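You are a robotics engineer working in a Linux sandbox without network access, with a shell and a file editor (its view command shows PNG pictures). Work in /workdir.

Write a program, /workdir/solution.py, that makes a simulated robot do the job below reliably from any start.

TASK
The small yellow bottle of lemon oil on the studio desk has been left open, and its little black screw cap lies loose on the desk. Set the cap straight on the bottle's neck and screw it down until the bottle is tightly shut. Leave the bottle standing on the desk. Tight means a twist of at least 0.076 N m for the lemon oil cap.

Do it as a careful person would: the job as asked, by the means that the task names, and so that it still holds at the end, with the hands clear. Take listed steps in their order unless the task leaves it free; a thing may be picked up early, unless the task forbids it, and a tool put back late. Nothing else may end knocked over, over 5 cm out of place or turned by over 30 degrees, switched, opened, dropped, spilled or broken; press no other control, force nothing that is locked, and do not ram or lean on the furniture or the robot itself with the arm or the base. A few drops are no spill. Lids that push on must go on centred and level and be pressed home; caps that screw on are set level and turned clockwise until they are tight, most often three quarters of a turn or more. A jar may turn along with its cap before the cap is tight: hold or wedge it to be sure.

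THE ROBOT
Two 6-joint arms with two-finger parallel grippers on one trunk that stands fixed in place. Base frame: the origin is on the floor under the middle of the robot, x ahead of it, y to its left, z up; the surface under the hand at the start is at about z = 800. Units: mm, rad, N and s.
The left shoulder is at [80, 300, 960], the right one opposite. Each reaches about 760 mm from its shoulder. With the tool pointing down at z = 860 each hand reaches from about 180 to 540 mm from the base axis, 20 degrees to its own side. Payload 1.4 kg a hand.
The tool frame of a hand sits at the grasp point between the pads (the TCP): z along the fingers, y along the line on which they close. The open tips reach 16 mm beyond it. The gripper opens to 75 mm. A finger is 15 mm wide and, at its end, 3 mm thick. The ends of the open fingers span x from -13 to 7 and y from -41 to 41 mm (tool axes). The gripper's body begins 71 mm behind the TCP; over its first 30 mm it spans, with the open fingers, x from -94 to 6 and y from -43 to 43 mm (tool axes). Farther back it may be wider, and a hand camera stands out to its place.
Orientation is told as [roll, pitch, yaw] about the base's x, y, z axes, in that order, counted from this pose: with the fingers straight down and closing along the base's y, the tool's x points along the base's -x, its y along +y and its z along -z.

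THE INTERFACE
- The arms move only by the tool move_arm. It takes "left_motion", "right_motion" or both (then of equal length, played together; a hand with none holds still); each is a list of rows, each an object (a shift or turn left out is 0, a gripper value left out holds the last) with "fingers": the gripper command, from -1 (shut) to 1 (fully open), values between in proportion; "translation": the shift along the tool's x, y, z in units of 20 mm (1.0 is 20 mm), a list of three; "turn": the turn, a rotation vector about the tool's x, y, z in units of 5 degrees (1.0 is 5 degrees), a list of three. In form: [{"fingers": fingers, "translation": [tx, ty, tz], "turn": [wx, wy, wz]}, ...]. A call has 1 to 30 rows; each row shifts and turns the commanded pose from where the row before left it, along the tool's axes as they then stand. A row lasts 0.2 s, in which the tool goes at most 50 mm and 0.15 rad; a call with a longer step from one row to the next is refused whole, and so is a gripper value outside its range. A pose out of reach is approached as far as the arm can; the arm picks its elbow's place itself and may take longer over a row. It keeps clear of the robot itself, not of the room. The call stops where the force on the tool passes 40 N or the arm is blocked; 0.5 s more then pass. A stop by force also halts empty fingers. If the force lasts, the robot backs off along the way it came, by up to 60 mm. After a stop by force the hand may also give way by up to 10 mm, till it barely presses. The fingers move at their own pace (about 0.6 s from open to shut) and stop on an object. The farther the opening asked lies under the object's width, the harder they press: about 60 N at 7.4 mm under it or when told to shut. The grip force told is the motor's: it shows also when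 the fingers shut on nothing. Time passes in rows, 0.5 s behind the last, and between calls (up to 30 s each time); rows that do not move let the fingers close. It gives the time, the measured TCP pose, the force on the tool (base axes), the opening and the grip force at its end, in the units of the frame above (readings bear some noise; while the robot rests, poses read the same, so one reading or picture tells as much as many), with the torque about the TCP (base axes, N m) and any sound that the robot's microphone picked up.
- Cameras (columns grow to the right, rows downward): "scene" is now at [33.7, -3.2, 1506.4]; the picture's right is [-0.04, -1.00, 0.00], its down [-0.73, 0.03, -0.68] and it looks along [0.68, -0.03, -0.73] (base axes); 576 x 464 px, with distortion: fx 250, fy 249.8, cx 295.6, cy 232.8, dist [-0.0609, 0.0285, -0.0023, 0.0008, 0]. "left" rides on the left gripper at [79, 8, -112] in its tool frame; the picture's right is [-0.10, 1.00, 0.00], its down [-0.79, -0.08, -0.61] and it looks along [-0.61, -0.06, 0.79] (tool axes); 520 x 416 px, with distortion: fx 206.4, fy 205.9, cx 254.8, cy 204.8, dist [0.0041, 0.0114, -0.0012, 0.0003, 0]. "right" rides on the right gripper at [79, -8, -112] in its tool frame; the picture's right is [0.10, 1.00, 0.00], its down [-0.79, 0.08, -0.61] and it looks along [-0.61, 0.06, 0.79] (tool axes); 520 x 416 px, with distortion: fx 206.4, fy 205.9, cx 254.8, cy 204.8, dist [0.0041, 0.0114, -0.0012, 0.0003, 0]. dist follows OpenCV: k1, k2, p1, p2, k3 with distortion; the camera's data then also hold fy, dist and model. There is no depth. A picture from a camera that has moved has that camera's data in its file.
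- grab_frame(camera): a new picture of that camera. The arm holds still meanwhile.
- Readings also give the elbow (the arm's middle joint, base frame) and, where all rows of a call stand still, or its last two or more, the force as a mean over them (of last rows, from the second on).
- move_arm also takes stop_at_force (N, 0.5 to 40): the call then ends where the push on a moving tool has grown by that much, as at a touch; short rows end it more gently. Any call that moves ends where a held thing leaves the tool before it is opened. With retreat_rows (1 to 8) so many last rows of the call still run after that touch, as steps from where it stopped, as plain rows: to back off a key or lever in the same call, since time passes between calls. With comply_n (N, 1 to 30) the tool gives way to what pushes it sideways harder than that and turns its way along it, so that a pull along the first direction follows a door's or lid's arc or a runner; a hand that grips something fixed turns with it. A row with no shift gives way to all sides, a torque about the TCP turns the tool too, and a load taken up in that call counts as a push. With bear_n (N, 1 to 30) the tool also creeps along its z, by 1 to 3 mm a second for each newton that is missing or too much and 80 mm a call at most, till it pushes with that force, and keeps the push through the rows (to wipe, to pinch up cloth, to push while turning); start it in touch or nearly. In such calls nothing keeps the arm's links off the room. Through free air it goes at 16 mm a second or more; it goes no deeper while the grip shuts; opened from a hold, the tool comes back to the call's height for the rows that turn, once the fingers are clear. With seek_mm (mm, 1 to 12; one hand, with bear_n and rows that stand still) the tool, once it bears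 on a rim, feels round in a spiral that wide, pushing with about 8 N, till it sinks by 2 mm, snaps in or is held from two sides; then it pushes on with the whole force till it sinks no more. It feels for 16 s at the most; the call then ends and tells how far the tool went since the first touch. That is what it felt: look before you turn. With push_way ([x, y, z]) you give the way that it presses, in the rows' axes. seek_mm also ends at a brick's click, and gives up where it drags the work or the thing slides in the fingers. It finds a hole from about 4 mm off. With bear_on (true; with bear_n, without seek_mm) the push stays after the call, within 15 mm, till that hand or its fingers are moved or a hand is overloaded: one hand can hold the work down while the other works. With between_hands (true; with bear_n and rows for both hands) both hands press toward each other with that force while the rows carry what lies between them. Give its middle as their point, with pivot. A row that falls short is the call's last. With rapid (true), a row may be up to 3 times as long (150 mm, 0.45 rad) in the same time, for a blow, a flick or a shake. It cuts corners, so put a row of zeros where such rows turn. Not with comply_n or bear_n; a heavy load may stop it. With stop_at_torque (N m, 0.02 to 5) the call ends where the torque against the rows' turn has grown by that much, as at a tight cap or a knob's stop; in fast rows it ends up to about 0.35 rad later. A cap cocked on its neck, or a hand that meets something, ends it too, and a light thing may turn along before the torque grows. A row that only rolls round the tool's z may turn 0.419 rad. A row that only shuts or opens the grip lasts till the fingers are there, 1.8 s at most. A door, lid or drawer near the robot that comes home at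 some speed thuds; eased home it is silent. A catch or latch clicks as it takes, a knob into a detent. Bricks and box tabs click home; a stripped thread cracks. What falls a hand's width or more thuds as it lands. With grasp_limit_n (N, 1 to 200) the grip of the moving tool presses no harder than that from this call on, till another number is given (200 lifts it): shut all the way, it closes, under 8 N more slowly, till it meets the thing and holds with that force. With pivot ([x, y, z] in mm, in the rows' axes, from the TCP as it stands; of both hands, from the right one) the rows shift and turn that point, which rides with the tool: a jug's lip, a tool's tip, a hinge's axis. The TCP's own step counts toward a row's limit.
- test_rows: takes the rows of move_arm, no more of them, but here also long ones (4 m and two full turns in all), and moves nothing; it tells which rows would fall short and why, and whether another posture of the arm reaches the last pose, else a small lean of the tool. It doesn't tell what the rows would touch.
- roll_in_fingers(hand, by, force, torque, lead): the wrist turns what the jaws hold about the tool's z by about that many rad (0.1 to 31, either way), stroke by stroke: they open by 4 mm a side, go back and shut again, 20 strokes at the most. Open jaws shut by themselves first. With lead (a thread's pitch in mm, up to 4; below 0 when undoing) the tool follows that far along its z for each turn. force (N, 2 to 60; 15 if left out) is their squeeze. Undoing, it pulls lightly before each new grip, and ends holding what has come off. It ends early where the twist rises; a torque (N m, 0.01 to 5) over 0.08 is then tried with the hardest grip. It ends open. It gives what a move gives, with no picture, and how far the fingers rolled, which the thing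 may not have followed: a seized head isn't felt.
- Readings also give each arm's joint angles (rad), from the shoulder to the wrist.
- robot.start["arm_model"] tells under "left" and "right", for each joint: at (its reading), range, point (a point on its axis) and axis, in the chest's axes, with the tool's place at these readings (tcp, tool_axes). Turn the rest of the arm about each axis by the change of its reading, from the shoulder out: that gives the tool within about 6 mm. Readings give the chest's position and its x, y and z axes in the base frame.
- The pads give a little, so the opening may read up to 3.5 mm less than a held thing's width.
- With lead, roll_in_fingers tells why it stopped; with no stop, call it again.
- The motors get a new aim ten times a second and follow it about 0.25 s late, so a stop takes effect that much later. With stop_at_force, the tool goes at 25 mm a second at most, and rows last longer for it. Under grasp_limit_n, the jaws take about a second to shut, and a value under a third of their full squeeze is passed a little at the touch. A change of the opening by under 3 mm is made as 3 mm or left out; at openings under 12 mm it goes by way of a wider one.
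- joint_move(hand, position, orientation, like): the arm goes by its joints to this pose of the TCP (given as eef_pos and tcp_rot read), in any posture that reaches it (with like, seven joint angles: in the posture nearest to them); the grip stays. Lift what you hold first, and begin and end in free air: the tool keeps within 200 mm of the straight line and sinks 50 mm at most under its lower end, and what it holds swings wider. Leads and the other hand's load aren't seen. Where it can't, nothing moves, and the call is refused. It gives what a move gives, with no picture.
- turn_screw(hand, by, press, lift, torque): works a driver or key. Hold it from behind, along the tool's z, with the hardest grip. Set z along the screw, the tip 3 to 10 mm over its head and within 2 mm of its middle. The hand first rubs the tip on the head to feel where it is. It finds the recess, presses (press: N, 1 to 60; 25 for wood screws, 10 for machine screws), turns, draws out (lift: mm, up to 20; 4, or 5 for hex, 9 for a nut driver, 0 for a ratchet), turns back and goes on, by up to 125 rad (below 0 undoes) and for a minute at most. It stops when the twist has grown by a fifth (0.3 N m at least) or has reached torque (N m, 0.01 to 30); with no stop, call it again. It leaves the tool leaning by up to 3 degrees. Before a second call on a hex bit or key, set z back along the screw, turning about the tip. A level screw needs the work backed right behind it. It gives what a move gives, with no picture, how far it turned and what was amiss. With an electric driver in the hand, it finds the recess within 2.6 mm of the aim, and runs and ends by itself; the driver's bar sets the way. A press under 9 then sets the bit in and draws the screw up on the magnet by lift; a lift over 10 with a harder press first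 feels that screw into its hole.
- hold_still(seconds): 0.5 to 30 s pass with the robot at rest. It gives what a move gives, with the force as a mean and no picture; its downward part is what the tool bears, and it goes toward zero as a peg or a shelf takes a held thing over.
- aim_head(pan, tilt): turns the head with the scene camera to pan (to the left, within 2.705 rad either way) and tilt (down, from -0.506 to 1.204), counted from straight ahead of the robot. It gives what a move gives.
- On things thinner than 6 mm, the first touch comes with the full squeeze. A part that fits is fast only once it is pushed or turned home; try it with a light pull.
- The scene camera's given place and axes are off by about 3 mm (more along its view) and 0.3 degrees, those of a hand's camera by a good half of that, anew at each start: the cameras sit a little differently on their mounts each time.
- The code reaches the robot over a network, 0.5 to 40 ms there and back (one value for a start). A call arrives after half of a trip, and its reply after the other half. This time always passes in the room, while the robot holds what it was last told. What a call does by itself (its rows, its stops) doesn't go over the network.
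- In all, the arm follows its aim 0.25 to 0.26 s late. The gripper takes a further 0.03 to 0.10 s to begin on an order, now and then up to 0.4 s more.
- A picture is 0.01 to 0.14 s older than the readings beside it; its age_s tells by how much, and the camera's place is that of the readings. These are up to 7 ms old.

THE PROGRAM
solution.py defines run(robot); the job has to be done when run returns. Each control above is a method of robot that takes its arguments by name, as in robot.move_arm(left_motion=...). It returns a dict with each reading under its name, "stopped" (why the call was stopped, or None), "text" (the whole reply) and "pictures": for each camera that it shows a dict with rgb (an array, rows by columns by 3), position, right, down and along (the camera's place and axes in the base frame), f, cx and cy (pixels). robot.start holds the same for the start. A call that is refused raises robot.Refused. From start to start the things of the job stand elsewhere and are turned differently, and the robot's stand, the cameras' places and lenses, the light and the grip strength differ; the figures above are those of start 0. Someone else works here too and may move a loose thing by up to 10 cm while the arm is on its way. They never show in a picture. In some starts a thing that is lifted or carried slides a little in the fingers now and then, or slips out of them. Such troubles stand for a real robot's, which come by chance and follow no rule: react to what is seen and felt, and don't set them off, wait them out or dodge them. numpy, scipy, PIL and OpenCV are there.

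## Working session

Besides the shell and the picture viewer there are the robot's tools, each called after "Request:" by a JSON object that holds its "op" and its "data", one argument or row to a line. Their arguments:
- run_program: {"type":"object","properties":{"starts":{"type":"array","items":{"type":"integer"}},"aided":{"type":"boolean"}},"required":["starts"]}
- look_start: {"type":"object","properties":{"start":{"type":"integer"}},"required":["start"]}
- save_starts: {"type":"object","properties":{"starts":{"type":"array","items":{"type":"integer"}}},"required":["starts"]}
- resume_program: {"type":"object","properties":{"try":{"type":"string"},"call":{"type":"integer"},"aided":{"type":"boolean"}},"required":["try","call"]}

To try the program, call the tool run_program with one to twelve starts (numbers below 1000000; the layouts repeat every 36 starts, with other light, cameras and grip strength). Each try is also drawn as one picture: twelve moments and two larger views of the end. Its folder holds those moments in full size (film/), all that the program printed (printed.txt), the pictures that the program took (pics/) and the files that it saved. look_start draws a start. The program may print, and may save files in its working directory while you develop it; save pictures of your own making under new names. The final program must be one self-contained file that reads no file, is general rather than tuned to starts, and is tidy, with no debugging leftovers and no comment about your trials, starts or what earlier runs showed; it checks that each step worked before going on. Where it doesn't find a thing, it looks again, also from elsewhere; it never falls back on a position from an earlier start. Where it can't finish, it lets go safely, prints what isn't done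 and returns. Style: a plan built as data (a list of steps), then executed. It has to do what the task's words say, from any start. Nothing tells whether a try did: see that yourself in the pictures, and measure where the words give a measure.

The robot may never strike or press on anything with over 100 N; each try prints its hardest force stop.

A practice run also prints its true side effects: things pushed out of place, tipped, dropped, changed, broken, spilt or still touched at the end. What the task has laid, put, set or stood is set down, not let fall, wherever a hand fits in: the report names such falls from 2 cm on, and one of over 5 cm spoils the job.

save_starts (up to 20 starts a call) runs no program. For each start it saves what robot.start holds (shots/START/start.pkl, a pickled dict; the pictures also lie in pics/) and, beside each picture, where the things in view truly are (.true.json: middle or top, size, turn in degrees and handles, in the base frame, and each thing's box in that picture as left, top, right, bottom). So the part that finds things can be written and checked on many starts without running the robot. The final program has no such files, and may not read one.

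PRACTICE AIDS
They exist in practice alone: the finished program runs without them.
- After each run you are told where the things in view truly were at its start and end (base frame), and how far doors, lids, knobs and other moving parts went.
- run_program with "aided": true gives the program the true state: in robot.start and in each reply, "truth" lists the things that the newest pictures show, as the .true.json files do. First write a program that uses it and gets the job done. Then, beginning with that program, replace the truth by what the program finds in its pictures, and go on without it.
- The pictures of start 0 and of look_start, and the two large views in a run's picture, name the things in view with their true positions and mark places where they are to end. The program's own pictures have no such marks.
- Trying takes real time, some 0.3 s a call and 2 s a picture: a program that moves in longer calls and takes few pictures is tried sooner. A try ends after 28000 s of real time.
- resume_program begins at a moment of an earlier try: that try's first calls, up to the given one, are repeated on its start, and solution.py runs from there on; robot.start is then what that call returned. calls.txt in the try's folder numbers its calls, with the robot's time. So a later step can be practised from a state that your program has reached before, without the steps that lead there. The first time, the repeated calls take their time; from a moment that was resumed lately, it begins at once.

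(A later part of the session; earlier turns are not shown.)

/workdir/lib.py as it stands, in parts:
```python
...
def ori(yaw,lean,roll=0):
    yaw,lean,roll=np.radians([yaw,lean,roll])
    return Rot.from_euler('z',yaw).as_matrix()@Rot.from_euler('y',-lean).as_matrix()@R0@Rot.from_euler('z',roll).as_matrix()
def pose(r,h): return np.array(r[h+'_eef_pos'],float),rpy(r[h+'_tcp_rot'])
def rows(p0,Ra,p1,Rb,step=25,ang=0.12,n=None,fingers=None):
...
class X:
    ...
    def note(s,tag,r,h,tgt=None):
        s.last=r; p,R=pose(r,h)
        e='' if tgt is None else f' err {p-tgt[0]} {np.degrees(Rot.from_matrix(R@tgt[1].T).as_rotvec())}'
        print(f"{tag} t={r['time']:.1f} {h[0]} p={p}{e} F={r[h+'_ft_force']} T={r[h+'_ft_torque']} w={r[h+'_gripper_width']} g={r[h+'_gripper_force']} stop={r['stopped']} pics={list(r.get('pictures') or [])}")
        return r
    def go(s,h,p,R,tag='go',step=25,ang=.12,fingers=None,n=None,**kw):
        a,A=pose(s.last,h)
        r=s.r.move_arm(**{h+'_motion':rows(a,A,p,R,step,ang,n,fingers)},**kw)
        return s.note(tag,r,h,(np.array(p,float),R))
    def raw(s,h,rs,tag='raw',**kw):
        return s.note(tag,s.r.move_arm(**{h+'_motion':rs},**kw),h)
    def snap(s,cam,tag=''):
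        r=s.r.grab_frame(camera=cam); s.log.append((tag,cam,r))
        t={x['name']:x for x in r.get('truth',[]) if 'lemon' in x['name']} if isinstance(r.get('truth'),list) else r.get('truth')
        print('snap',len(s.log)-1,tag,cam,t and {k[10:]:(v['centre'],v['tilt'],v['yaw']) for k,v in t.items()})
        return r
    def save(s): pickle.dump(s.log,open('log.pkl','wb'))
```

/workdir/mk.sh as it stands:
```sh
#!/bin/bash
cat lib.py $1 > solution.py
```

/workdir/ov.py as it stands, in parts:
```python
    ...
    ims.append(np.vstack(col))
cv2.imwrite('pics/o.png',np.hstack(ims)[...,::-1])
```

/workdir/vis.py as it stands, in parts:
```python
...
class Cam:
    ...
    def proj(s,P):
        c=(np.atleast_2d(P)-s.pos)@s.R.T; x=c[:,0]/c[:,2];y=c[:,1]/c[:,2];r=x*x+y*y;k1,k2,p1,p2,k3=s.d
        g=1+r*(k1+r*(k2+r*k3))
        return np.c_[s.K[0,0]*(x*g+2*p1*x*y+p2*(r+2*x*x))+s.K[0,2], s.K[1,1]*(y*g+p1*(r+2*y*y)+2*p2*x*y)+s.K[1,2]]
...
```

Request:
{"op": "run_program", "data": {
  "starts": [27],
  "aided": true
}}

```text
start 27: the program ran to its end; ended at 21 s after 15 calls; force stops 0; side effects: none; picture: runs/005_start27/film.png
truly, at the start (base frame, mm): lemon oil bottle middle [487.0, -179.0, 852.0], turned -30.0 degrees; headphones middle [521.0, 245.0, 842.0], turned -70.0 degrees; headphone lead middle [495.0, 423.0, 808.0]; right arrow key middle [367.0, -191.0, 678.0], slid to -0.0 (shut 0.0, open 2.0); microphone boom middle [515.0, -455.0, 1027.0], turned to -0.0 degrees (shut -5.0, open 45.0); down arrow key middle [367.0, -172.0, 678.0], slid to -0.0 (shut 0.0, open 2.0); left arrow key middle [367.0, -152.0, 678.0], slid to -0.0 (shut 0.0, open 2.0); left control key middle [367.0, 136.0, 678.0], slid to -0.0 (shut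 0.0, open 2.0); left alt key middle [367.0, 107.0, 678.0], slid to -0.0 (shut 0.0, open 2.0); right control key middle [367.0, -96.0, 678.0], slid to -0.0 (shut 0.0, open 2.0); function key middle [367.0, 82.0, 678.0], slid to -0.0 (shut 0.0, open 2.0); gate pedal middle [700.0, -295.0, 820.0], turned -95.0 degrees; chorus pedal footswitch middle [696.0, -217.0, 847.0], slid to -0.0 (shut 0.0, open 4.0); right alt key middle [367.0, -66.0, 678.0], slid to -0.0 (shut 0.0, open 2.0); lemon oil cap middle [530.0, -10.0, 811.0], turned -90.0 degrees; monitor controller source dial middle [735.0, 370.0, 867.0], turned to 0.0 degrees (shut 0.0, open 150.0)
truly, at the end (base frame, mm): lemon oil bottle middle [487.0, -179.0, 852.0], turned -30.0 degrees; lemon oil cap middle [530.0, -10.0, 811.0], turned -90.0 degrees; headphones middle [521.0, 245.0, 842.0], turned -70.0 degrees; right control key middle [367.0, -96.0, 678.0], slid to -0.0 (shut 0.0, open 2.0); right alt key middle [367.0, -66.0, 678.0], slid to -0.0 (shut 0.0, open 2.0); function key middle [367.0, 82.0, 678.0], slid to -0.0 (shut 0.0, open 2.0); space bar middle [367.0, 10.0, 678.0], slid to -0.0 (shut 0.0, open 2.0); left alt key middle [367.0, 107.0, 678.0], slid to -0.0 (shut 0.0, open 2.0); computer keyboard middle [409.0, -30.0, 667.0], turned -90.0 degrees; left control key middle [367.0, 136.0, 678.0], slid to -0.0 (shut 0.0, open 2.0); gate pedal footswitch middle [666.0, -292.0, 847.0], slid to -0.0 (shut 0.0, open 4.0); chorus pedal footswitch middle [696.0, -217.0, 847.0], slid to -0.0 (shut 0.0, open 4.0); microphone boom middle [515.0, -455.0, 1027.0], turned to -0.0 degrees (shut -5.0, open 45.0); pick box lid middle [720.0, -135.0, 849.0], turned -78.0 degrees; keyboard tray middle [600.0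, -112.0, 649.0], slid to 0.0 (shut 0.0, open 260.0); pick box middle [720.0, -135.0, 823.0], turned -78.0 degrees
truly, parts that move: right arrow key slides from 0 (shut) to 2 (open) mm: -0 at the start, -0 to -0 on the way, -0 at the end; microphone boom turns from -5 (shut) to 45 (open) degrees: -0 at the start, -0 to -0 on the way, -0 at the end; down arrow key slides from 0 (shut) to 2 (open) mm: -0 at the start, -0 to -0 on the way, -0 at the end; left arrow key slides from 0 (shut) to 2 (open) mm: -0 at the start, -0 to -0 on the way, -0 at the end; left control key slides from 0 (shut) to 2 (open) mm: -0 at the start, -0 to -0 on the way, -0 at the end; left alt key slides from 0 (shut) to 2 (open) mm: -0 at the start, -0 to -0 on the way, -0 at the end; right control key slides from 0 (shut) to 2 (open) mm: -0 at the start, -0 to -0 on the way, -0 at the end; function key slides from 0 (shut) to 2 (open) mm: -0 at the start, -0 to -0 on the way, -0 at the end
go t=2.2 r p=[ 291.  -179.6  959.1] err [ 1.   0.4 -0.9] [-0.07  0.28  0.01] F=[5.1, 2.1, 1.5] T=[0.06, -0.02, 0.08] w=75.0 g=0.0 stop=None pics=[]
go t=3.7 l p=[330.8 281.5 974.4] err [ 0.8  1.5 -5.6] [-0.11  0.8  -0.11] F=[-0.3, 1.3, -3.2] T=[0.02, -0.05, -0.04] w=75.0 g=0.0 stop=None pics=[]
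go t=5.2 r p=[ 379.7 -102.9  934.1] err [-0.3 -2.9  4.1] [ 0.4  -0.69  0.12] F=[-6.7, -5.2, -2.1] T=[0.06, -0.05, 0.02] w=22.3 g=0.1 stop=None pics=[]
go t=8.5 l p=[378.  110.5 995.6] err [-2.   0.5  5.6] [ 0.29 -1.02  0.76] F=[-4.5, 2.6, -1.9] T=[0.07, -0.05, 0.05] w=75.0 g=0.1 stop=None pics=[]
snap 0 side left {'bottle': ([487.0, -179.0, 852.0], 0, -30.0), 'cap': ([530.0, -10.0, 811.0], 0, -90.0)}
go t=9.9 l p=[380.4  40.6 961.7] err [0.4 0.6 1.7] [ 0.08 -0.1  -0.77] F=[-6.1, 6.3, -3.8] T=[0.0, -0.03, -0.07] w=75.0 g=0.1 stop=None pics=[]
snap 1 side left {'bottle': ([487.0, -179.0, 852.0], 0, -30.0), 'cap': ([530.0, -10.0, 811.0], 0, -90.0)}
go t=10.7 l p=[380.1  56.2 953.6] err [ 0.1 -3.8 -6.4] [ 0.59  0.89 -0.02] F=[7.2, -4.6, 2.0] T=[0.07, -0.02, -0.02] w=75.0 g=0.0 stop=None pics=[]
go t=13.6 r p=[379.9 -98.9 923.1] err [-0.1  1.1 -6.9] [-0.63  1.32 -0.13] F=[6.5, 3.9, 1.4] T=[-0.01, 0.0, 0.02] w=22.3 g=0.1 stop=None pics=[]
snap 2 side left {'bottle': ([487.0, -179.0, 852.0], 0, -30.0), 'cap': ([530.0, -10.0, 811.0], 0, -90.0)}
go t=16.6 r p=[ 380.3 -100.   935.3] err [0.3 0.  5.3] [ 0.39 -1.26 -0.8 ] F=[-4.1, -2.5, -0.4] T=[0.0, -0.08, -0.07] w=22.3 g=0.0 stop=None pics=[]
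go t=19.5 r p=[ 380.2 -149.2  925.6] err [ 0.2  0.8 -4.4] [-0.52  1.03  0.24] F=[4.9, 3.1, 0.8] T=[-0.06, 0.0, -0.06] w=22.3 g=0.1 stop=None pics=[]
snap 3 side left {'bottle': ([487.0, -179.0, 852.0], 0, -30.0), 'cap': ([530.0, -10.0, 811.0], 0, -90.0)}
snap 4  scene {'bottle': ([487.0, -179.0, 852.0], 0, -30.0), 'cap': ([530.0, -10.0, 811.0], 0, -90.0)}
```

```bash
cd /workdir; cat > g.py <<'E'
from lib import *; from vis import *
L=pickle.load(open('runs/005_start27/log.pkl','rb'))
ims=[]
for i,(p,o) in {0:([379.7,-102.9,934.1],(0,0)),1:([379.7,-102.9,934.1],(0,0)),3:([380.2,-149.2,925.6],(90,0))}.items():
    cam=Cam(L[i][2]['pictures']['left']);R=ori(*o)
    a,b=np.meshgrid(np.arange(-130,130,.4),np.arange(-170,40,.4))
    P=(np.c_[a.ravel(),np.full(a.size,14),b.ravel()] if i<3 else np.c_[np.full(a.size,-40),a.ravel(),b.ravel()])@R.T+p
    uv=cam.proj(P).astype(np.float32).reshape(*a.shape,2)
    im=cv2.remap((255*(cam.rgb/255)**.55).astype(np.uint8),uv[...,0],uv[...,1],cv2.INTER_CUBIC)
    for v in range(-120,130,20): 
        im[::4,int((v+130)/.4)]=(255,0,0); cv2.putText(im,str(v),(int((v+130)/.4),520),0,.4,(0,0,255))
    for v in range(-160,40,20): 
        im[int((v+170)/.4),::4]=(255,0,0); cv2.putText(im,str(v),(0,int((v+170)/.4)),0,.4,(0,0,255))
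    ims.append(im)
cv2.imwrite('pics/o.png',np.hstack(ims)[...,::-1])
E
python3 g.py
```

```text
(no output)
```

View /workdir/pics/o.png

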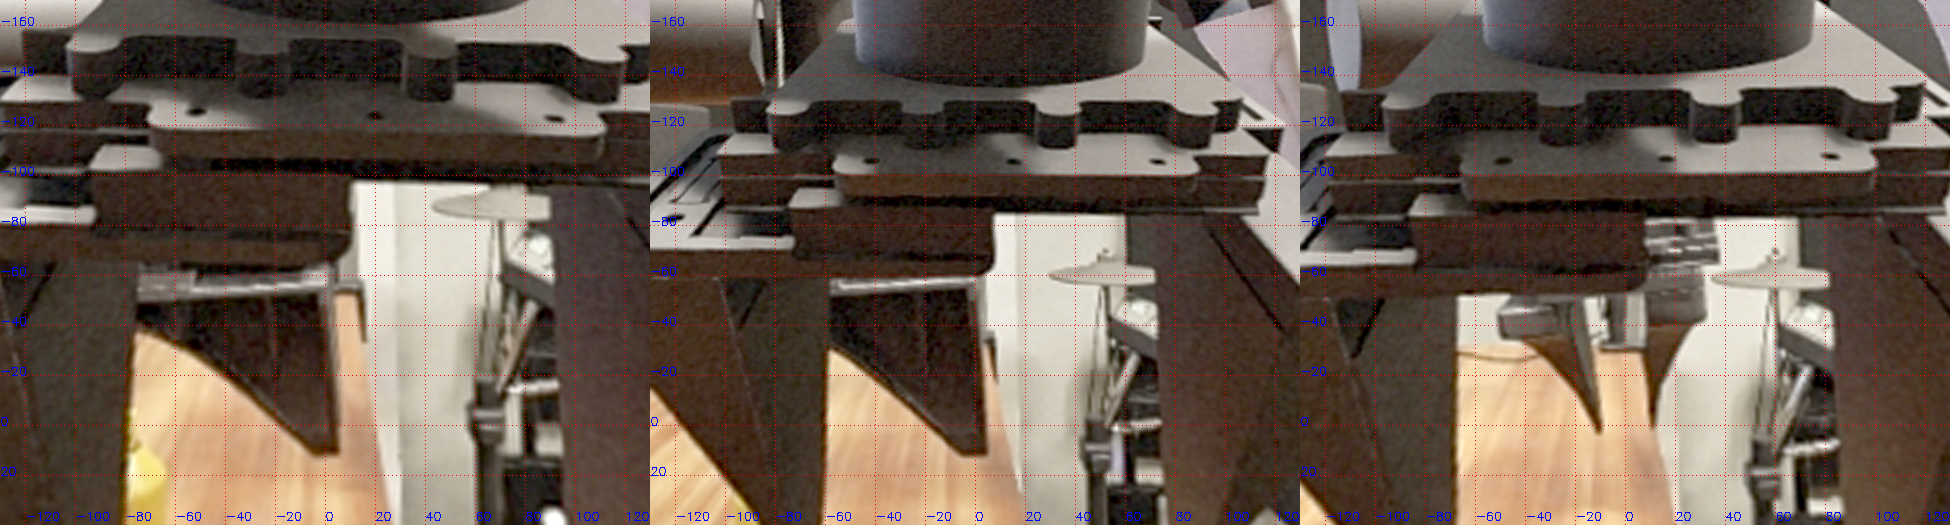

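```bash
cd /workdir; cat >> lib.py <<'E'
def settle(x,h,p,R,tol=.8,tag='settle',n=6,**kw):
    p=np.array(p,float)
    for i in range(n):
        a,A=pose(x.last,h)
        if np.linalg.norm(a-p)<tol and Rot.from_matrix(A.T@R).magnitude()<.01: break
        x.last=x.r.move_arm(**{h+'_motion':rows(a,A,p,R,20,.12)},**kw)
        if x.last['stopped']: break
    return x.note(f'{tag}[{i}]',x.last,h,(p,R))
def truth(x,cam='scene',tag=''):
    r=x.snap(cam,tag); return {t['name'][10:]:t for t in r['truth'] if 'lemon' in t['name']}
def extra(r):
    return [l for l in r['text'].split('\n') if not l.startswith(('left_','right_','chest','head','time','left joints','right joints'))]
E
cat > e3.py <<'E'
def run(robot):
    x=X(robot)
    b=np.array([408,-105.]);c=np.array([430,40.]);W=np.array([340,-40.])
    robot.aim_head(pan=0,tilt=1.1)
    x.go('right',[300,-210,930],ori(15,0))
    yaw=np.degrees(np.arctan2(b[1]+300,b[0]-60));u=np.array([np.cos(np.radians(yaw)),np.sin(np.radians(yaw)),0])
    R=ori(yaw,50);G=np.r_[b,850]
    settle(x,'right',G-60*u+[0,0,15],R,2);x.snap('right','pre')
    settle(x,'right',G,R,1.5);x.snap('right','at')
    x.raw('right',[{'fingers':-1}],'shut',grasp_limit_n=15);x.snap('right','shut')
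    settle(x,'right',G+[0,0,12],R,2);x.snap('right','lift')
    yaw=np.degrees(np.arctan2(W[1]+300,W[0]-60));u=np.array([np.cos(np.radians(yaw)),np.sin(np.radians(yaw)),0]);R=ori(yaw,50);G=np.r_[W,850]
    settle(x,'right',G+[0,0,12],R,2);x.snap('right','moved')
    for k in (8,4,0,-3): x.go('right',G+[0,0,k],R,'down')
    x.snap('right','down')
    x.raw('right',[{'fingers':1}],'open')
    x.go('right',G-70*u+[0,0,20],R)
    settle(x,'right',np.r_[W[0]-30,W[1]-85,915],ori(70,35),2);x.snap('right','obs')
    x.go('left',[306,300,960],ori(0,0))
    yaw=np.degrees(np.arctan2(c[1]-300,c[0]-60));R=ori(yaw,0)
    x.go('left',[380,140,960],R,fingers=.2)
    settle(x,'left',np.r_[c,870],R,1.5);x.snap('left','over')
    settle(x,'left',np.r_[c,824],R,1);x.snap('left','at')
    x.raw('left',[{'fingers':-1}],'shut',grasp_limit_n=20);x.snap('left','shut')
    x.go('left',np.r_[c,950],R);x.snap('left','up')
    t=truth(x,'right')
    R=ori(-35,0)
    settle(x,'left',np.r_[t['bottle']['centre'][:2],940],R,1);x.snap('left','above');t=truth(x,'right');print(t)
    x.save()
E
./mk.sh e3.py
```

```text
(no output)
```

Request:
{"op": "run_program", "data": {
  "starts": [13],
  "aided": true
}}

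```text
start 13: the program ran to its end; ended at 49 s after 58 calls; force stops 0; side effects: lemon oil/cap is still touched; picture: runs/006_start13/film.png
truly, at the start (base frame, mm): lemon oil bottle middle [408.0, -105.0, 852.0], turned 142.0 degrees; headphones middle [421.0, 295.0, 842.0], turned -70.0 degrees; headphone lead middle [395.0, 473.0, 808.0]; chorus pedal footswitch middle [596.0, -167.0, 847.0], slid to -0.0 (shut 0.0, open 4.0); gate pedal middle [600.0, -245.0, 820.0], turned -95.0 degrees; microphone boom middle [415.0, -405.0, 1027.0], turned to -0.0 degrees (shut -5.0, open 45.0); left control key middle [267.0, 186.0, 678.0], slid to -0.0 (shut 0.0, open 2.0); gate pedal level knob middle [635.0, -233.0, 848.0], turned to 108.0 degrees (shut 0.0, open 270.0); gate pedal depth knob middle [633.0, -263.0, 848.0], turned to 108.0 degrees (shut 0.0, open 270.0); left alt key middle [267.0, 157.0, 678.0], slid to -0.0 (shut 0.0, open 2.0); chorus pedal middle [630.0, -165.0, 820.0], turned -86.0 degrees; pick box lid middle [620.0, -85.0, 849.0], turned -78.0 degrees; preamp power switch middle [632.0, -340.0, 911.0], turned to 38.0 degrees (shut 0.0, open 38.0); lemon oil cap middle [430.0, 40.0, 811.0], turned -90.0 degrees; pick box middle [620.0, -85.0, 823.0], turned -78.0 degrees; chorus pedal depth knob middle [665.0, -178.0, 848.0], turned to 108.0 degrees (shut 0.0, open 270.0)
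truly, at the end (base frame, mm): lemon oil bottle middle [337.0, -42.0, 852.0], turned 161.0 degrees; lemon oil cap middle [347.0, -26.0, 919.0], turned -89.0 degrees; right control key middle [267.0, -46.0, 678.0], slid to -0.0 (shut 0.0, open 2.0); right alt key middle [267.0, -16.0, 678.0], slid to -0.0 (shut 0.0, open 2.0); computer keyboard middle [309.0, 20.0, 667.0], turned -90.0 degrees; space bar middle [267.0, 60.0, 678.0], slid to -0.0 (shut 0.0, open 2.0); pick box lid middle [620.0, -85.0, 849.0], turned -78.0 degrees; pick box middle [620.0, -85.0, 823.0], turned -78.0 degrees; left alt key middle [267.0, 157.0, 678.0], slid to -0.0 (shut 0.0, open 2.0); microphone boom middle [415.0, -405.0, 1027.0], turned to -0.0 degrees (shut -5.0, open 45.0); keyboard tray middle [500.0, -62.0, 649.0], slid to 0.0 (shut 0.0, open 260.0); headphones middle [421.0, 295.0, 842.0], turned -70.0 degrees; gate pedal middle [600.0, -245.0, 820.0], turned -95.0 degrees; chorus pedal middle [630.0, -165.0, 820.0], turned -86.0 degrees; left control key middle [267.0, 186.0, 678.0], slid to -0.0 (shut 0.0, open 2.0); gate pedal level knob middle [635.0, -233.0, 848.0], turned to 108.0 degrees (shut 0.0, open 270.0)
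truly, parts that move: chorus pedal footswitch slides from 0 (shut) to 4 (open) mm: -0 at the start, -0 to -0 on the way, -0 at the end; microphone boom turns from -5 (shut) to 45 (open) degrees: -0 at the start, -0 to -0 on the way, -0 at the end; left control key slides from 0 (shut) to 2 (open) mm: -0 at the start, -0 to -0 on the way, -0 at the end; gate pedal level knob turns from 0 (shut) to 270 (open) degrees: 108 at the start, 108 to 108 on the way, 108 at the end; gate pedal depth knob turns from 0 (shut) to 270 (open) degrees: 108 at the start, 108 to 108 on the way, 108 at the end; left alt key slides from 0 (shut) to 2 (open) mm: -0 at the start, -0 to -0 on the way, -0 at the end; preamp power switch turns from 0 (shut) to 38 (open) degrees: 38 at the start, 38 to 38 on the way, 38 at the end; chorus pedal depth knob turns from 0 (shut) to 270 (open) degrees: 108 at the start, 108 to 108 on the way, 108 at the end
] w=74.5 g=0.0 stop=None pics=[]
go t=25.1 r p=[273.  -94.9 855.3] err [-15.7   -7.27 -14.7 ] [-3.51  5.85  0.87] F=[4.8, 1.5, -1.2] T=[0.09, -0.07, 0.1] w=74.5 g=0.1 stop=None pics=[]
settle[2] t=27.4 r p=[ 310.2 -125.   915.1] err [0.2 0.  0.1] [ 0.08 -0.13  0.24] F=[-6.0, -2.0, -2.3] T=[0.03, -0.11, 0.01] w=74.5 g=0.0 stop=None pics=[]
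snap 6 obs right {'bottle': ([337.0, -42.0, 852.0], 0, 161.0), 'cap': ([430.0, 40.0, 811.0], 0, -90.0)}
go t=28.8 l p=[304.3 300.  955.8] err [-1.7  0.  -4.2] [0.   0.63 0.  ] F=[-0.6, -0.4, -2.2] T=[-0.01, -0.06, 0.01] w=74.9 g=0.1 stop=None pics=[]
go t=30.9 l p=[380.5 141.4 966.9] err [0.5 1.4 6.9] [-0.13 -0.89  0.49] F=[-7.0, 3.8, -3.8] T=[0.0, -0.05, 0.04] w=45.0 g=0.1 stop=None pics=[]
settle[2] t=33.8 l p=[430.4  39.2 870.6] err [ 0.4 -0.8  0.6] [ 0.03 -0.16 -0.2 ] F=[-2.1, 1.2, 0.3] T=[0.01, -0.04, -0.06] w=45.0 g=0.0 stop=None pics=[]
snap 7 over left {'bottle': ([337.0, -42.0, 852.0], 0, 161.0), 'cap': ([430.0, 40.0, 811.0], 0, -90.0)}
settle[5] t=38.8 l p=[429.8  40.8 822.6] err [-0.2  0.8 -1.4] [ 0.13  0.19 -0.08] F=[-1.1, 0.6, -1.0] T=[0.02, -0.02, -0.01] w=45.0 g=0.1 stop=None pics=[]
snap 8 at left {'bottle': ([337.0, -42.0, 852.0], 0, 161.0), 'cap': ([430.0, 40.0, 811.0], 0, -90.0)}
shut t=41.4 l p=[429.8  39.5 825.2] F=[3.8, -2.4, -0.7] T=[0.01, 0.02, -0.04] w=21.2 g=16.1 stop=None pics=[]
snap 9 shut left {'bottle': ([337.0, -42.0, 852.0], 0, 161.0), 'cap': ([433.0, 43.0, 812.0], 0, -90.0)}
go t=42.7 l p=[430.3  41.1 907.2] err [  0.3   1.1 -42.8] [-0.47 -0.37  0.2 ] F=[-6.9, 5.0, -1.0] T=[-0.01, -0.02, -0.06] w=21.2 g=16.8 stop=None pics=[]
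snap 10 up left {'bottle': ([337.0, -42.0, 852.0], 0, 161.0), 'cap': ([433.0, 43.0, 895.0], 1, -90.0)}
snap 11  right {'bottle': ([337.0, -42.0, 852.0], 0, 161.0), 'cap': ([432.0, 44.0, 895.0], 1, -90.0)}
settle[5] t=48.4 l p=[342.2 -29.9 933.1] err [ 5.2 12.1 -6.9] [-0.07 -0.3   0.34] F=[-4.1, 7.2, -4.4] T=[-0.03, 0.11, 0.08] w=21.2 g=16.5 stop=None pics=[]
snap 12 above left {'bottle': ([337.0, -42.0, 852.0], 0, 161.0), 'cap': ([347.0, -26.0, 919.0], 1, -89.0)}
snap 13  right {'bottle': ([337.0, -42.0, 852.0], 0, 161.0), 'cap': ([347.0, -26.0, 919.0], 1, -89.0)}
{'bottle': {'name': 'lemon oil bottle', 'centre': [337.0, -42.0, 852.0], 'size': [46.0, 46.0, 104.0], 'yaw': 161.0, 'tilt': 0, 'foot_top_z': [800.0, 904.0]}, 'cap': {'name': 'lemon oil cap', 'centre': [347.0, -26.0, 919.0], 'size': [22.0, 22.0, 22.0], 'yaw': -89.0, 'tilt': 1, 'foot_top_z': [908.0, 930.0]}}
```

```bash
cd /workdir; head -19 runs/006_start13/printed.txt | cut -c1-150; tail -12 runs/006_start13/calls.txt | cut -c1-200; cat > sh.py <<'E'
import pickle,sys
from PIL import Image
L=pickle.load(open(sys.argv[1]+'/log.pkl','rb'));I=eval(sys.argv[2]);z=float(sys.argv[3]) if len(sys.argv)>3 else 1
n=min(4,len(I));w,h=420,336
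im=Image.new('RGB',(n*w,((len(I)+n-1)//n)*h))
for j,i in enumerate(I):
    a=Image.fromarray(L[i][2]['pictures'][L[i][1]]['rgb']);a=a if L[i][1]=='scene' else a.rotate(180)
    W,H=a.size;cy=H/2+(20 if z>1 else 0);a=a.crop((W/2-W/2/z,cy-H/2/z,W/2+W/2/z,cy+H/2/z)).resize((w,h),Image.BICUBIC)
    im.paste(a,((j%n)*w,(j//n)*h))
im.save('pics/h.png')
E
python3 sh.py runs/006_start13 "[0,2,6,7,8,9,12,13]" 1.6
```

```text
go t=2.7 r p=[ 302.8 -210.3  928.3] err [ 2.8 -0.3 -1.7] [ 0.22  0.06 -0.62] F=[6.5, 2.5, 1.9] T=[0.02, 0.02, -0.03] w=74.9 g=0.0 stop=None pics=[]
settle[4] t=7.1 r p=[ 355.6 -134.4  863.3] err [-0.06 -0.07 -1.7 ] [-0.09 -0.07  0.28] F=[-0.2, -0.1, -0.7] T=[0.02, -0.01, -0.04] w=74.9 g=0.1 stop=N
snap 0 pre right {'bottle': ([408.0, -105.0, 852.0], 0, 142.0), 'cap': ([430.0, 40.0, 811.0], 0, -90.0)}
settle[2] t=9.2 r p=[ 407.7 -104.5  850.1] err [-0.3  0.5  0.1] [-0.22  0.25  0.04] F=[-2.2, 0.0, 1.4] T=[-0.04, 0.06, -0.03] w=74.9 g=0.0 stop=None p
snap 1 at right {'bottle': ([408.0, -105.0, 852.0], 0, 142.0), 'cap': ([430.0, 40.0, 811.0], 0, -90.0)}
shut t=12.0 r p=[ 409.7 -103.8  851.1] F=[-1.7, -0.6, 0.6] T=[0.04, -0.09, 0.0] w=45.0 g=12.3 stop=None pics=[]
snap 2 shut right {'bottle': ([406.0, -102.0, 852.0], 0, 142.0), 'cap': ([430.0, 40.0, 811.0], 0, -90.0)}
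settle[3] t=14.2 r p=[ 407.6 -104.8  862.8] err [-0.4  0.2  0.8] [ 0.05  0.14 -0.03] F=[1.5, 1.5, -3.2] T=[-0.03, 0.01, -0.02] w=45.0 g=12.0 stop=None
snap 3 lift right {'bottle': ([403.0, -102.0, 863.0], 0, 142.0), 'cap': ([430.0, 40.0, 811.0], 0, -90.0)}
settle[5] t=20.0 r p=[343.8 -37.6 867.2] err [3.8 2.4 5.2] [ 0.76 -1.19 -0.1 ] F=[1.1, -1.1, 4.2] T=[-0.01, -0.03, -0.03] w=43.2 g=13.2 stop=None pics
snap 4 moved right {'bottle': ([341.0, -37.0, 853.0], 2, 158.0), 'cap': ([430.0, 40.0, 811.0], 0, -90.0)}
down t=20.8 r p=[343.8 -37.7 866.9] err [3.8 2.3 8.9] [ 0.84 -1.28 -0.1 ] F=[0.3, -1.9, 7.5] T=[-0.11, 0.02, 0.03] w=43.2 g=13.4 stop=None pics=[]
down t=21.5 r p=[346.8 -34.2 866.8] err [ 6.8  5.8 12.8] [ 1.78 -2.13 -0.14] F=[-0.5, -1.8, 10.6] T=[-0.12, -0.06, -0.04] w=43.6 g=14.9 stop=None pics
down t=22.3 r p=[350.5 -31.7 866.2] err [10.5  8.3 16.2] [ 2.85 -3.32 -0.02] F=[-1.7, -1.7, 12.5] T=[-0.12, -0.02, -0.07] w=43.6 g=16.2 stop=None pics
down t=23.0 r p=[351.8 -31.2 864.9] err [11.8  8.8 17.9] [ 2.76 -3.56 -0.05] F=[-1.8, -2.2, 15.1] T=[-0.17, -0.07, -0.06] w=43.6 g=15.7 stop=None pics
snap 5 down right {'bottle': ([347.0, -30.0, 854.0], 8, 158.0), 'cap': ([430.0, 40.0, 811.0], 0, -90.0)}
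open t=24.0 r p=[313.  -61.5 811.9] F=[2.5, -2.3, 0.6] T=[0.16, -0.01, 0.06] w=74.5 g=0.0 stop=None pics=[]
go t=25.1 r p=[273.  -94.9 855.3] err [-15.7   -7.27 -14.7 ] [-3.51  5.85  0.87] F=[4.8, 1.5, -1.2] T=[0.09, -0.07, 0.1] w=74.5 g=0.1 stop=None pics=[
settle[2] t=27.4 r p=[ 310.2 -125.   915.1] err [0.2 0.  0.1] [ 0.08 -0.13  0.24] F=[-6.0, -2.0, -2.3] T=[0.03, -0.11, 0.01] w=74.5 g=0.0 stop=None pi
47 41.4 s grab_frame
48 42.7 s move_arm
49 42.8 s grab_frame
50 42.8 s grab_frame
51 44.6 s move_arm
52 45.5 s move_arm
53 46.2 s move_arm
54 47.0 s move_arm
55 47.7 s move_arm
56 48.4 s move_arm
57 48.5 s grab_frame
58 48.5 s grab_frame
```

View /workdir/pics/h.png

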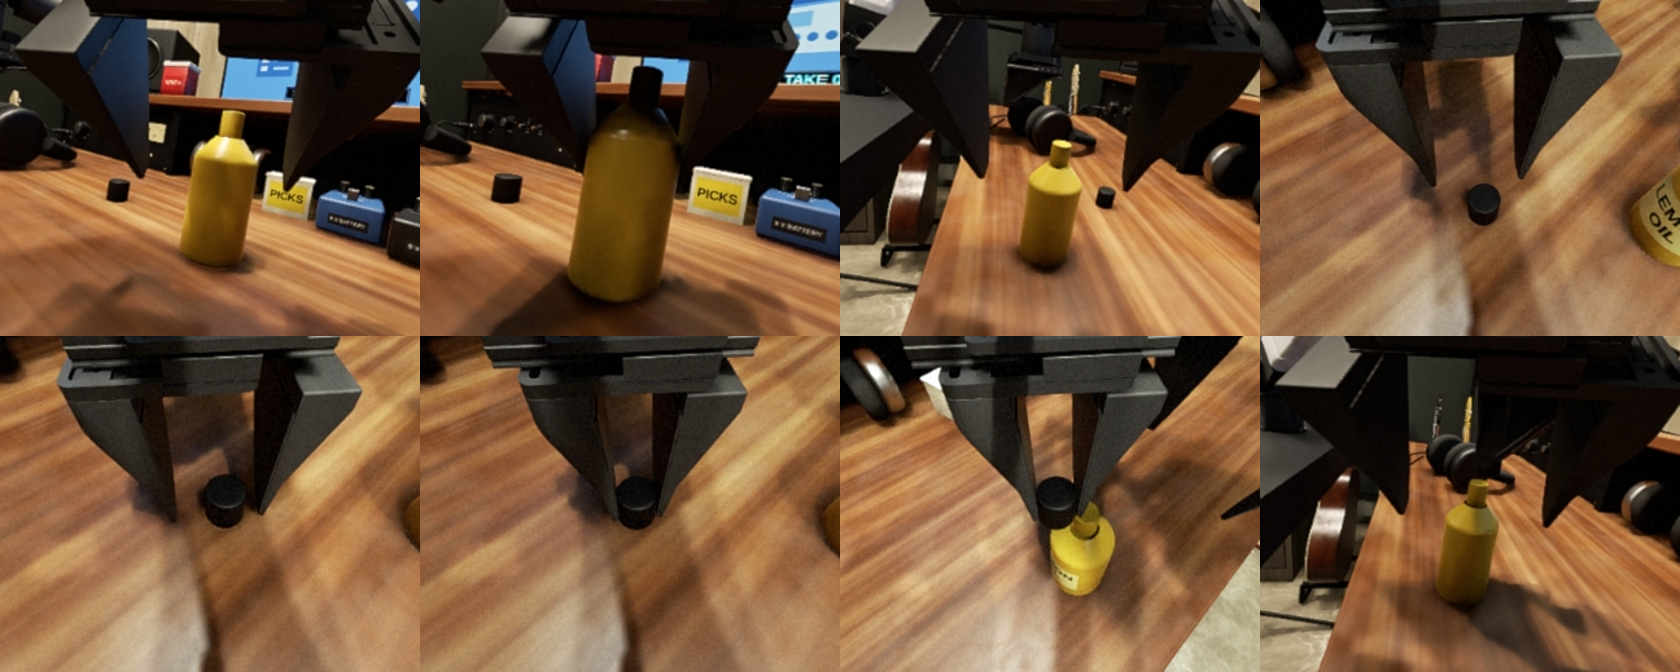

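```bash
cd /workdir; cat > e4.py <<'E'
def run(robot):
    x=X(robot)
    x.last=robot.hold_still(seconds=.5)
    R=ori(-35,0)
    a,A=pose(x.last,'left')
    print(robot.test_rows(left_motion=rows(a,A,[335,-45,945],R,4))['text'])
    r=x.go('right',[290,-200,930],ori(60,30));print(extra(r))
    a,A=pose(x.last,'left')
    print(robot.test_rows(left_motion=rows(a,A,[335,-45,965],R,4))['text'])
    r=settle(x,'left',[336,-42,936],R,.6);print(extra(r))
    t=truth(x,'left')
    for i in range(2):
        d=np.array(t['bottle']['centre'])-t['cap']['centre'];d[2]=0
        settle(x,'left',pose(x.last,'left')[0]+d,R,.5);t=truth(x,'left')
    p=pose(x.last,'left')[0]
    for k in range(9):
        p=p-[0,0,3]
        r=settle(x,'left',p,R,.8,n=2);t=truth(x,'left');print(t['cap']['foot_top_z'],extra(r))
    x.snap('right')
    x.save()
E
./mk.sh e4.py
```

```text
(no output)
```

Request:
{"op": "resume_program", "data": {
  "try": "runs/006_start13",
  "call": 58,
  "aided": true
}}

```text
start 13: the program ran to its end; ended at 79 s after 53 calls; force stops 0; side effects: lemon oil/cap is still touched; picture: runs/007_start13/film.png
truly, at the start (base frame, mm): lemon oil bottle middle [408.0, -105.0, 852.0], turned 142.0 degrees; headphones middle [421.0, 295.0, 842.0], turned -70.0 degrees; headphone lead middle [395.0, 473.0, 808.0]; chorus pedal footswitch middle [596.0, -167.0, 847.0], slid to -0.0 (shut 0.0, open 4.0); gate pedal middle [600.0, -245.0, 820.0], turned -95.0 degrees; microphone boom middle [415.0, -405.0, 1027.0], turned to -0.0 degrees (shut -5.0, open 45.0); left control key middle [267.0, 186.0, 678.0], slid to -0.0 (shut 0.0, open 2.0); gate pedal level knob middle [635.0, -233.0, 848.0], turned to 108.0 degrees (shut 0.0,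 open 270.0); gate pedal depth knob middle [633.0, -263.0, 848.0], turned to 108.0 degrees (shut 0.0, open 270.0); left alt key middle [267.0, 157.0, 678.0], slid to -0.0 (shut 0.0, open 2.0); chorus pedal middle [630.0, -165.0, 820.0], turned -86.0 degrees; pick box lid middle [620.0, -85.0, 849.0], turned -78.0 degrees; preamp power switch middle [632.0, -340.0, 911.0], turned to 38.0 degrees (shut 0.0, open 38.0); lemon oil cap middle [430.0, 40.0, 811.0], turned -90.0 degrees; pick box middle [620.0, -85.0, 823.0], turned -78.0 degrees; chorus pedal depth knob middle [665.0, -178.0, 848.0], turned to 108.0 degrees (shut 0.0, open 270.0)
truly, at the end (base frame, mm): lemon oil bottle middle [356.0, -54.0, 852.0], turned 162.0 degrees; lemon oil cap middle [338.0, -42.0, 908.0], turned -155.0 degrees; right control key middle [267.0, -46.0, 678.0], slid to -0.0 (shut 0.0, open 2.0); right alt key middle [267.0, -16.0, 678.0], slid to -0.0 (shut 0.0, open 2.0); computer keyboard middle [309.0, 20.0, 667.0], turned -90.0 degrees; space bar middle [267.0, 60.0, 678.0], slid to -0.0 (shut 0.0, open 2.0); microphone boom middle [415.0, -405.0, 1027.0], turned to -0.0 degrees (shut -5.0, open 45.0); gate pedal footswitch middle [566.0, -242.0, 847.0], slid to -0.0 (shut 0.0, open 4.0); pick box lid middle [620.0, -85.0, 849.0], turned -78.0 degrees; chorus pedal footswitch middle [596.0, -167.0, 847.0], slid to -0.0 (shut 0.0, open 4.0); pick box middle [620.0, -85.0, 823.0], turned -78.0 degrees; keyboard tray middle [500.0, -62.0, 649.0], slid to 0.0 (shut 0.0, open 260.0); left alt key middle [267.0, 157.0, 678.0], slid to -0.0 (shut 0.0, open 2.0); left control key middle [267.0, 186.0, 678.0], slid to -0.0 (shut 0.0, open 2.0); gate pedal middle [600.0, -245.0, 820.0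], turned -95.0 degrees; chorus pedal middle [630.0, -165.0, 820.0], turned -86.0 degrees
truly, parts that move: chorus pedal footswitch slides from 0 (shut) to 4 (open) mm: -0 at the start, -0 to -0 on the way, -0 at the end; microphone boom turns from -5 (shut) to 45 (open) degrees: -0 at the start, -0 to -0 on the way, -0 at the end; left control key slides from 0 (shut) to 2 (open) mm: -0 at the start, -0 to -0 on the way, -0 at the end; gate pedal level knob turns from 0 (shut) to 270 (open) degrees: 108 at the start, 108 to 108 on the way, 108 at the end; gate pedal depth knob turns from 0 (shut) to 270 (open) degrees: 108 at the start, 108 to 108 on the way, 108 at the end; left alt key slides from 0 (shut) to 2 (open) mm: -0 at the start, -0 to -0 on the way, -0 at the end; preamp power switch turns from 0 (shut) to 38 (open) degrees: 38 at the start, 38 to 38 on the way, 38 at the end; chorus pedal depth knob turns from 0 (shut) to 270 (open) degrees: 108 at the start, 108 to 108 on the way, 108 at the end
 0.3] T=[0.01, 0.03, 0.01] w=21.2 g=16.4 stop=None pics=[]
snap 3  left {'bottle': ([337.0, -42.0, 852.0], 0, 161.0), 'cap': ([334.0, -40.0, 916.0], 1, -90.0)}
[905.0, 927.0] []
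settle[1] t=67.7 l p=[330.6 -43.4 928.1] err [-0.1 -0.1  2.5] [ 0.07  0.09 -0.01] F=[-3.8, 4.2, 0.7] T=[0.0, -0.02, 0.04] w=21.2 g=16.7 stop=None pics=[]
snap 4  left {'bottle': ([337.0, -42.0, 852.0], 0, 161.0), 'cap': ([334.0, -40.0, 915.0], 0, -90.0)}
[904.0, 926.0] []
settle[1] t=69.2 l p=[330.4 -43.5 927.6] err [-0.3 -0.2  5. ] [-0.39 -0.36 -0.01] F=[-4.8, 7.0, 3.4] T=[-0.04, -0.04, 0.01] w=21.2 g=16.8 stop=None pics=[]
snap 5  left {'bottle': ([337.0, -42.0, 852.0], 0, 161.0), 'cap': ([334.0, -39.0, 915.0], 1, -90.0)}
[904.0, 926.0] []
settle[1] t=70.7 l p=[331.5 -42.6 926.6] err [0.8 0.7 7. ] [-0.63 -0.4   0.22] F=[-3.2, 3.5, 10.8] T=[-0.05, -0.12, 0.08] w=21.2 g=16.0 stop=None pics=[]
snap 6  left {'bottle': ([337.0, -42.0, 852.0], 0, 161.0), 'cap': ([334.0, -39.0, 915.0], 1, -90.0)}
[904.0, 926.0] []
settle[1] t=72.2 l p=[330.3 -43.4 925.6] err [-0.4 -0.1  9. ] [-0.47 -0.37 -0.01] F=[-0.4, 1.3, 16.7] T=[-0.07, -0.13, 0.02] w=21.2 g=16.8 stop=None pics=[]
snap 7  left {'bottle': ([337.0, -42.0, 852.0], 0, 161.0), 'cap': ([334.0, -39.0, 915.0], 1, -90.0)}
[904.0, 926.0] []
settle[1] t=74.2 l p=[331.3 -43.3 885.5] err [  0.6   0.  -28.1] [ 1.84  1.02 -0.19] F=[1.0, -1.0, -1.4] T=[0.02, 0.06, -0.01] w=20.5 g=16.2 stop=None pics=[]
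snap 8  left {'bottle': ([356.0, -54.0, 852.0], 1, 162.0), 'cap': ([338.0, -41.0, 891.0], 128, -154.0)}
[872.0, 910.0] []
settle[1] t=75.8 l p=[331.3 -43.9 914.9] err [ 0.6 -0.6  4.3] [-0.49 -0.5  -0.12] F=[3.2, -4.7, -0.1] T=[-0.04, -0.05, -0.02] w=20.5 g=15.9 stop=None pics=[]
snap 9  left {'bottle': ([356.0, -54.0, 852.0], 0, 162.0), 'cap': ([338.0, -42.0, 920.0], 131, -156.0)}
[901.0, 939.0] []
settle[1] t=77.4 l p=[331.7 -43.8 911.1] err [ 1.  -0.5  3.5] [-0.42 -0.4   0.11] F=[-7.6, 9.8, -3.0] T=[-0.03, -0.05, 0.04] w=20.5 g=16.6 stop=None pics=[]
snap 10  left {'bottle': ([356.0, -54.0, 852.0], 0, 162.0), 'cap': ([338.0, -42.0, 917.0], 131, -156.0)}
[898.0, 936.0] []
settle[1] t=78.9 l p=[331.2 -43.9 902.2] err [ 0.5 -0.6 -2.4] [ 0.13 -0.02  0.11] F=[2.0, -2.6, 1.7] T=[0.03, 0.04, -0.01] w=20.5 g=16.8 stop=None pics=[]
snap 11  left {'bottle': ([356.0, -54.0, 852.0], 0, 162.0), 'cap': ([338.0, -42.0, 908.0], 130, -155.0)}
[889.0, 927.0] []
snap 12  right {'bottle': ([356.0, -54.0, 852.0], 0, 162.0), 'cap': ([338.0, -42.0, 908.0], 130, -155.0)}
```

```bash
cd /workdir; head -14 runs/007_start13/printed.txt | cut -c1-520; python3 sh.py runs/007_start13 "[2,4,7,9]" 3.2
```

```text
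left hand would fall short: row 3, 6 (row 3: joint 4 at its end (1 is at the shoulder); short by 5.0 mm and 0.0 rad; no clear posture reaches the last pose from here; it does with the tool turned by [-0.209, 0.157, 0.0] rad about the base axes)
go t=51.2 r p=[ 291.9 -196.7  929.8] err [ 1.9  3.3 -0.2] [0.54 0.32 0.13] F=[4.4, 0.9, 1.4] T=[0.06, 0.06, 0.05] w=74.5 g=0.1 stop=None pics=[]
[]
left hand would fall short: row 2, 4, 6, 8 (row 2: joint 4 at its end (1 is at the shoulder); short by 5.0 mm and 0.0 rad; no clear posture reaches the last pose from here; it does with the tool turned by [0.052, -0.262, 0.0] rad about the base axes)
settle[5] t=55.7 l p=[333.9 -39.1 935. ] err [-2.1  2.9 -1. ] [-0.46 -0.66  0.22] F=[-2.9, 3.6, -1.4] T=[0.02, -0.1, -0.02] w=21.2 g=16.5 stop=None pics=[]
['left hand out of reach, approached as far as the arm can: row 1 (row 1: joint 4 at its end (1 is at the shoulder); short by 4.0 mm and 0.017 rad)']
snap 0  left {'bottle': ([337.0, -42.0, 852.0], 0, 161.0), 'cap': ([338.0, -35.0, 921.0], 1, -90.0)}
settle[5] t=60.2 l p=[331.  -43.8 935.3] err [-1.9  2.3  0.3] [-0.89 -0.57 -0.01] F=[-1.4, 3.5, 0.4] T=[0.03, 0.02, -0.01] w=21.2 g=16.9 stop=None pics=[]
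snap 1  left {'bottle': ([337.0, -42.0, 852.0], 0, 161.0), 'cap': ([335.0, -40.0, 922.0], 1, -90.0)}
settle[5] t=64.6 l p=[330.7 -43.3 931.6] err [-2.3  2.5 -3.7] [-0.6  -0.35 -0.01] F=[1.0, 0.0, 0.5] T=[0.03, 0.0, -0.06] w=21.2 g=16.9 stop=None pics=[]
snap 2  left {'bottle': ([337.0, -42.0, 852.0], 0, 161.0), 'cap': ([335.0, -40.0, 918.0], 1, -90.0)}
settle[1] t=66.2 l p=[330.5 -43.2 929.8] err [-0.2  0.1  1.2] [-0.26 -0.17 -0.01] F=[0.8, -1.0, 0.3] T=[0.01, 0.03, 0.01] w=21.2 g=16.4 stop=None pics=[]
snap 3  left {'bottle': ([337.0, -42.0, 852.0], 0, 161.0), 'cap': ([334.0, -40.0, 916.0], 1, -90.0)}
[905.0, 927.0] []
```

View /workdir/pics/h.png

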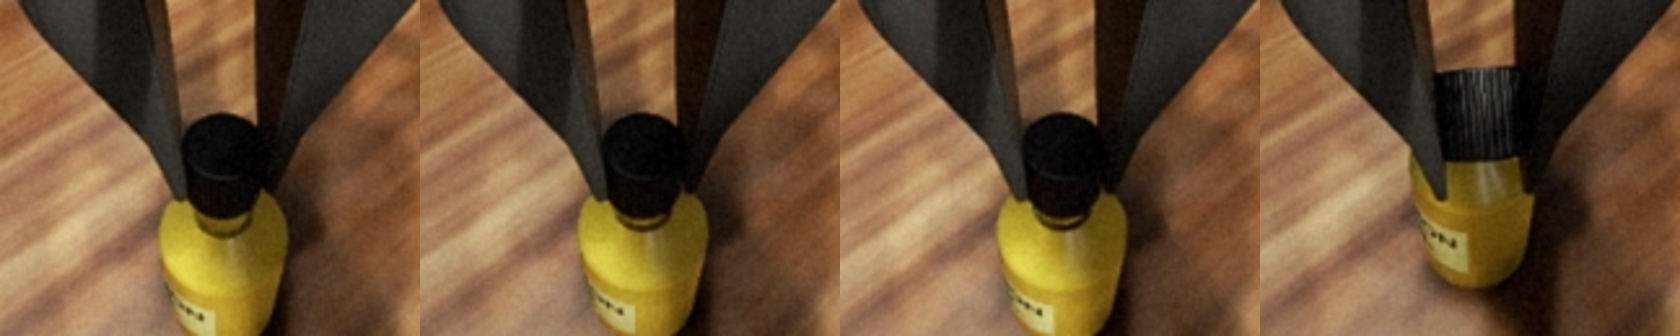

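```bash
cd /workdir; cat > e5.py <<'E'
def run(robot):
    x=X(robot)
    b=np.array([408,-105.]);c=np.array([430,40.]);W=np.array([335,5.])
    robot.aim_head(pan=0,tilt=1.1)
    x.go('right',[300,-210,930],ori(15,0))
    yaw=np.degrees(np.arctan2(b[1]+300,b[0]-60));u=np.array([np.cos(np.radians(yaw)),np.sin(np.radians(yaw)),0])
    R=ori(yaw,50);G=np.r_[b,840]+6*u
    settle(x,'right',G-60*u+[0,0,15],R,3);x.snap('right','pre')
    settle(x,'right',G,R,2)
    x.raw('right',[{'fingers':-1}],'shut',grasp_limit_n=25);x.snap('right','shut')
    settle(x,'right',G+[0,0,12],R,3,n=2);x.snap('right','lift')
    yaw=np.degrees(np.arctan2(W[1]+300,W[0]-60));u=np.array([np.cos(np.radians(yaw)),np.sin(np.radians(yaw)),0]);R=ori(yaw,50);G=np.r_[W,840]+6*u
    x.go('right',G+[0,0,12],R,step=12);x.snap('right','moved')
    r=x.go('right',G+[0,0,-10],R,'down',step=3,stop_at_force=6);print(extra(r))
    x.snap('right','down')
    x.raw('right',[{'fingers':1}],'open')
    x.go('right',G-70*u+[0,0,25],R)
    settle(x,'right',np.r_[W[0]-45,W[1]-85,925],ori(62,35),2);x.snap('right','obs')
    x.go('left',[306,300,950],ori(0,0))
    yaw=np.degrees(np.arctan2(c[1]-300,c[0]-60));R=ori(yaw,0)
    x.go('left',[370,140,940],R,fingers=.2)
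    settle(x,'left',np.r_[c,870],R,1.5);x.snap('left','over')
    settle(x,'left',np.r_[c-[2,2],823],R,1);x.snap('left','at')
    x.raw('left',[{'fingers':-1}],'shut',grasp_limit_n=25);x.snap('left','shut')
    x.go('left',[400,80,870],R)
    x.go('left',[360,80,940],R);x.snap('left','up')
    t=truth(x,'right')
    R=ori(-35,0)
    settle(x,'left',np.r_[t['bottle']['centre'][:2],940],R,1);t=truth(x,'left','above')
    p=pose(x.last,'left')[0]
    for k in range(4):
        d=np.array(t['bottle']['centre'])-t['cap']['centre'];d[2]=0
        p=np.r_[(pose(x.last,'left')[0]+d)[:2],p[2]-3]
        settle(x,'left',p,R,.5,n=4);t=truth(x,'left')
    x.snap('right')
    x.save()
E
./mk.sh e5.py
```

```text
(no output)
```

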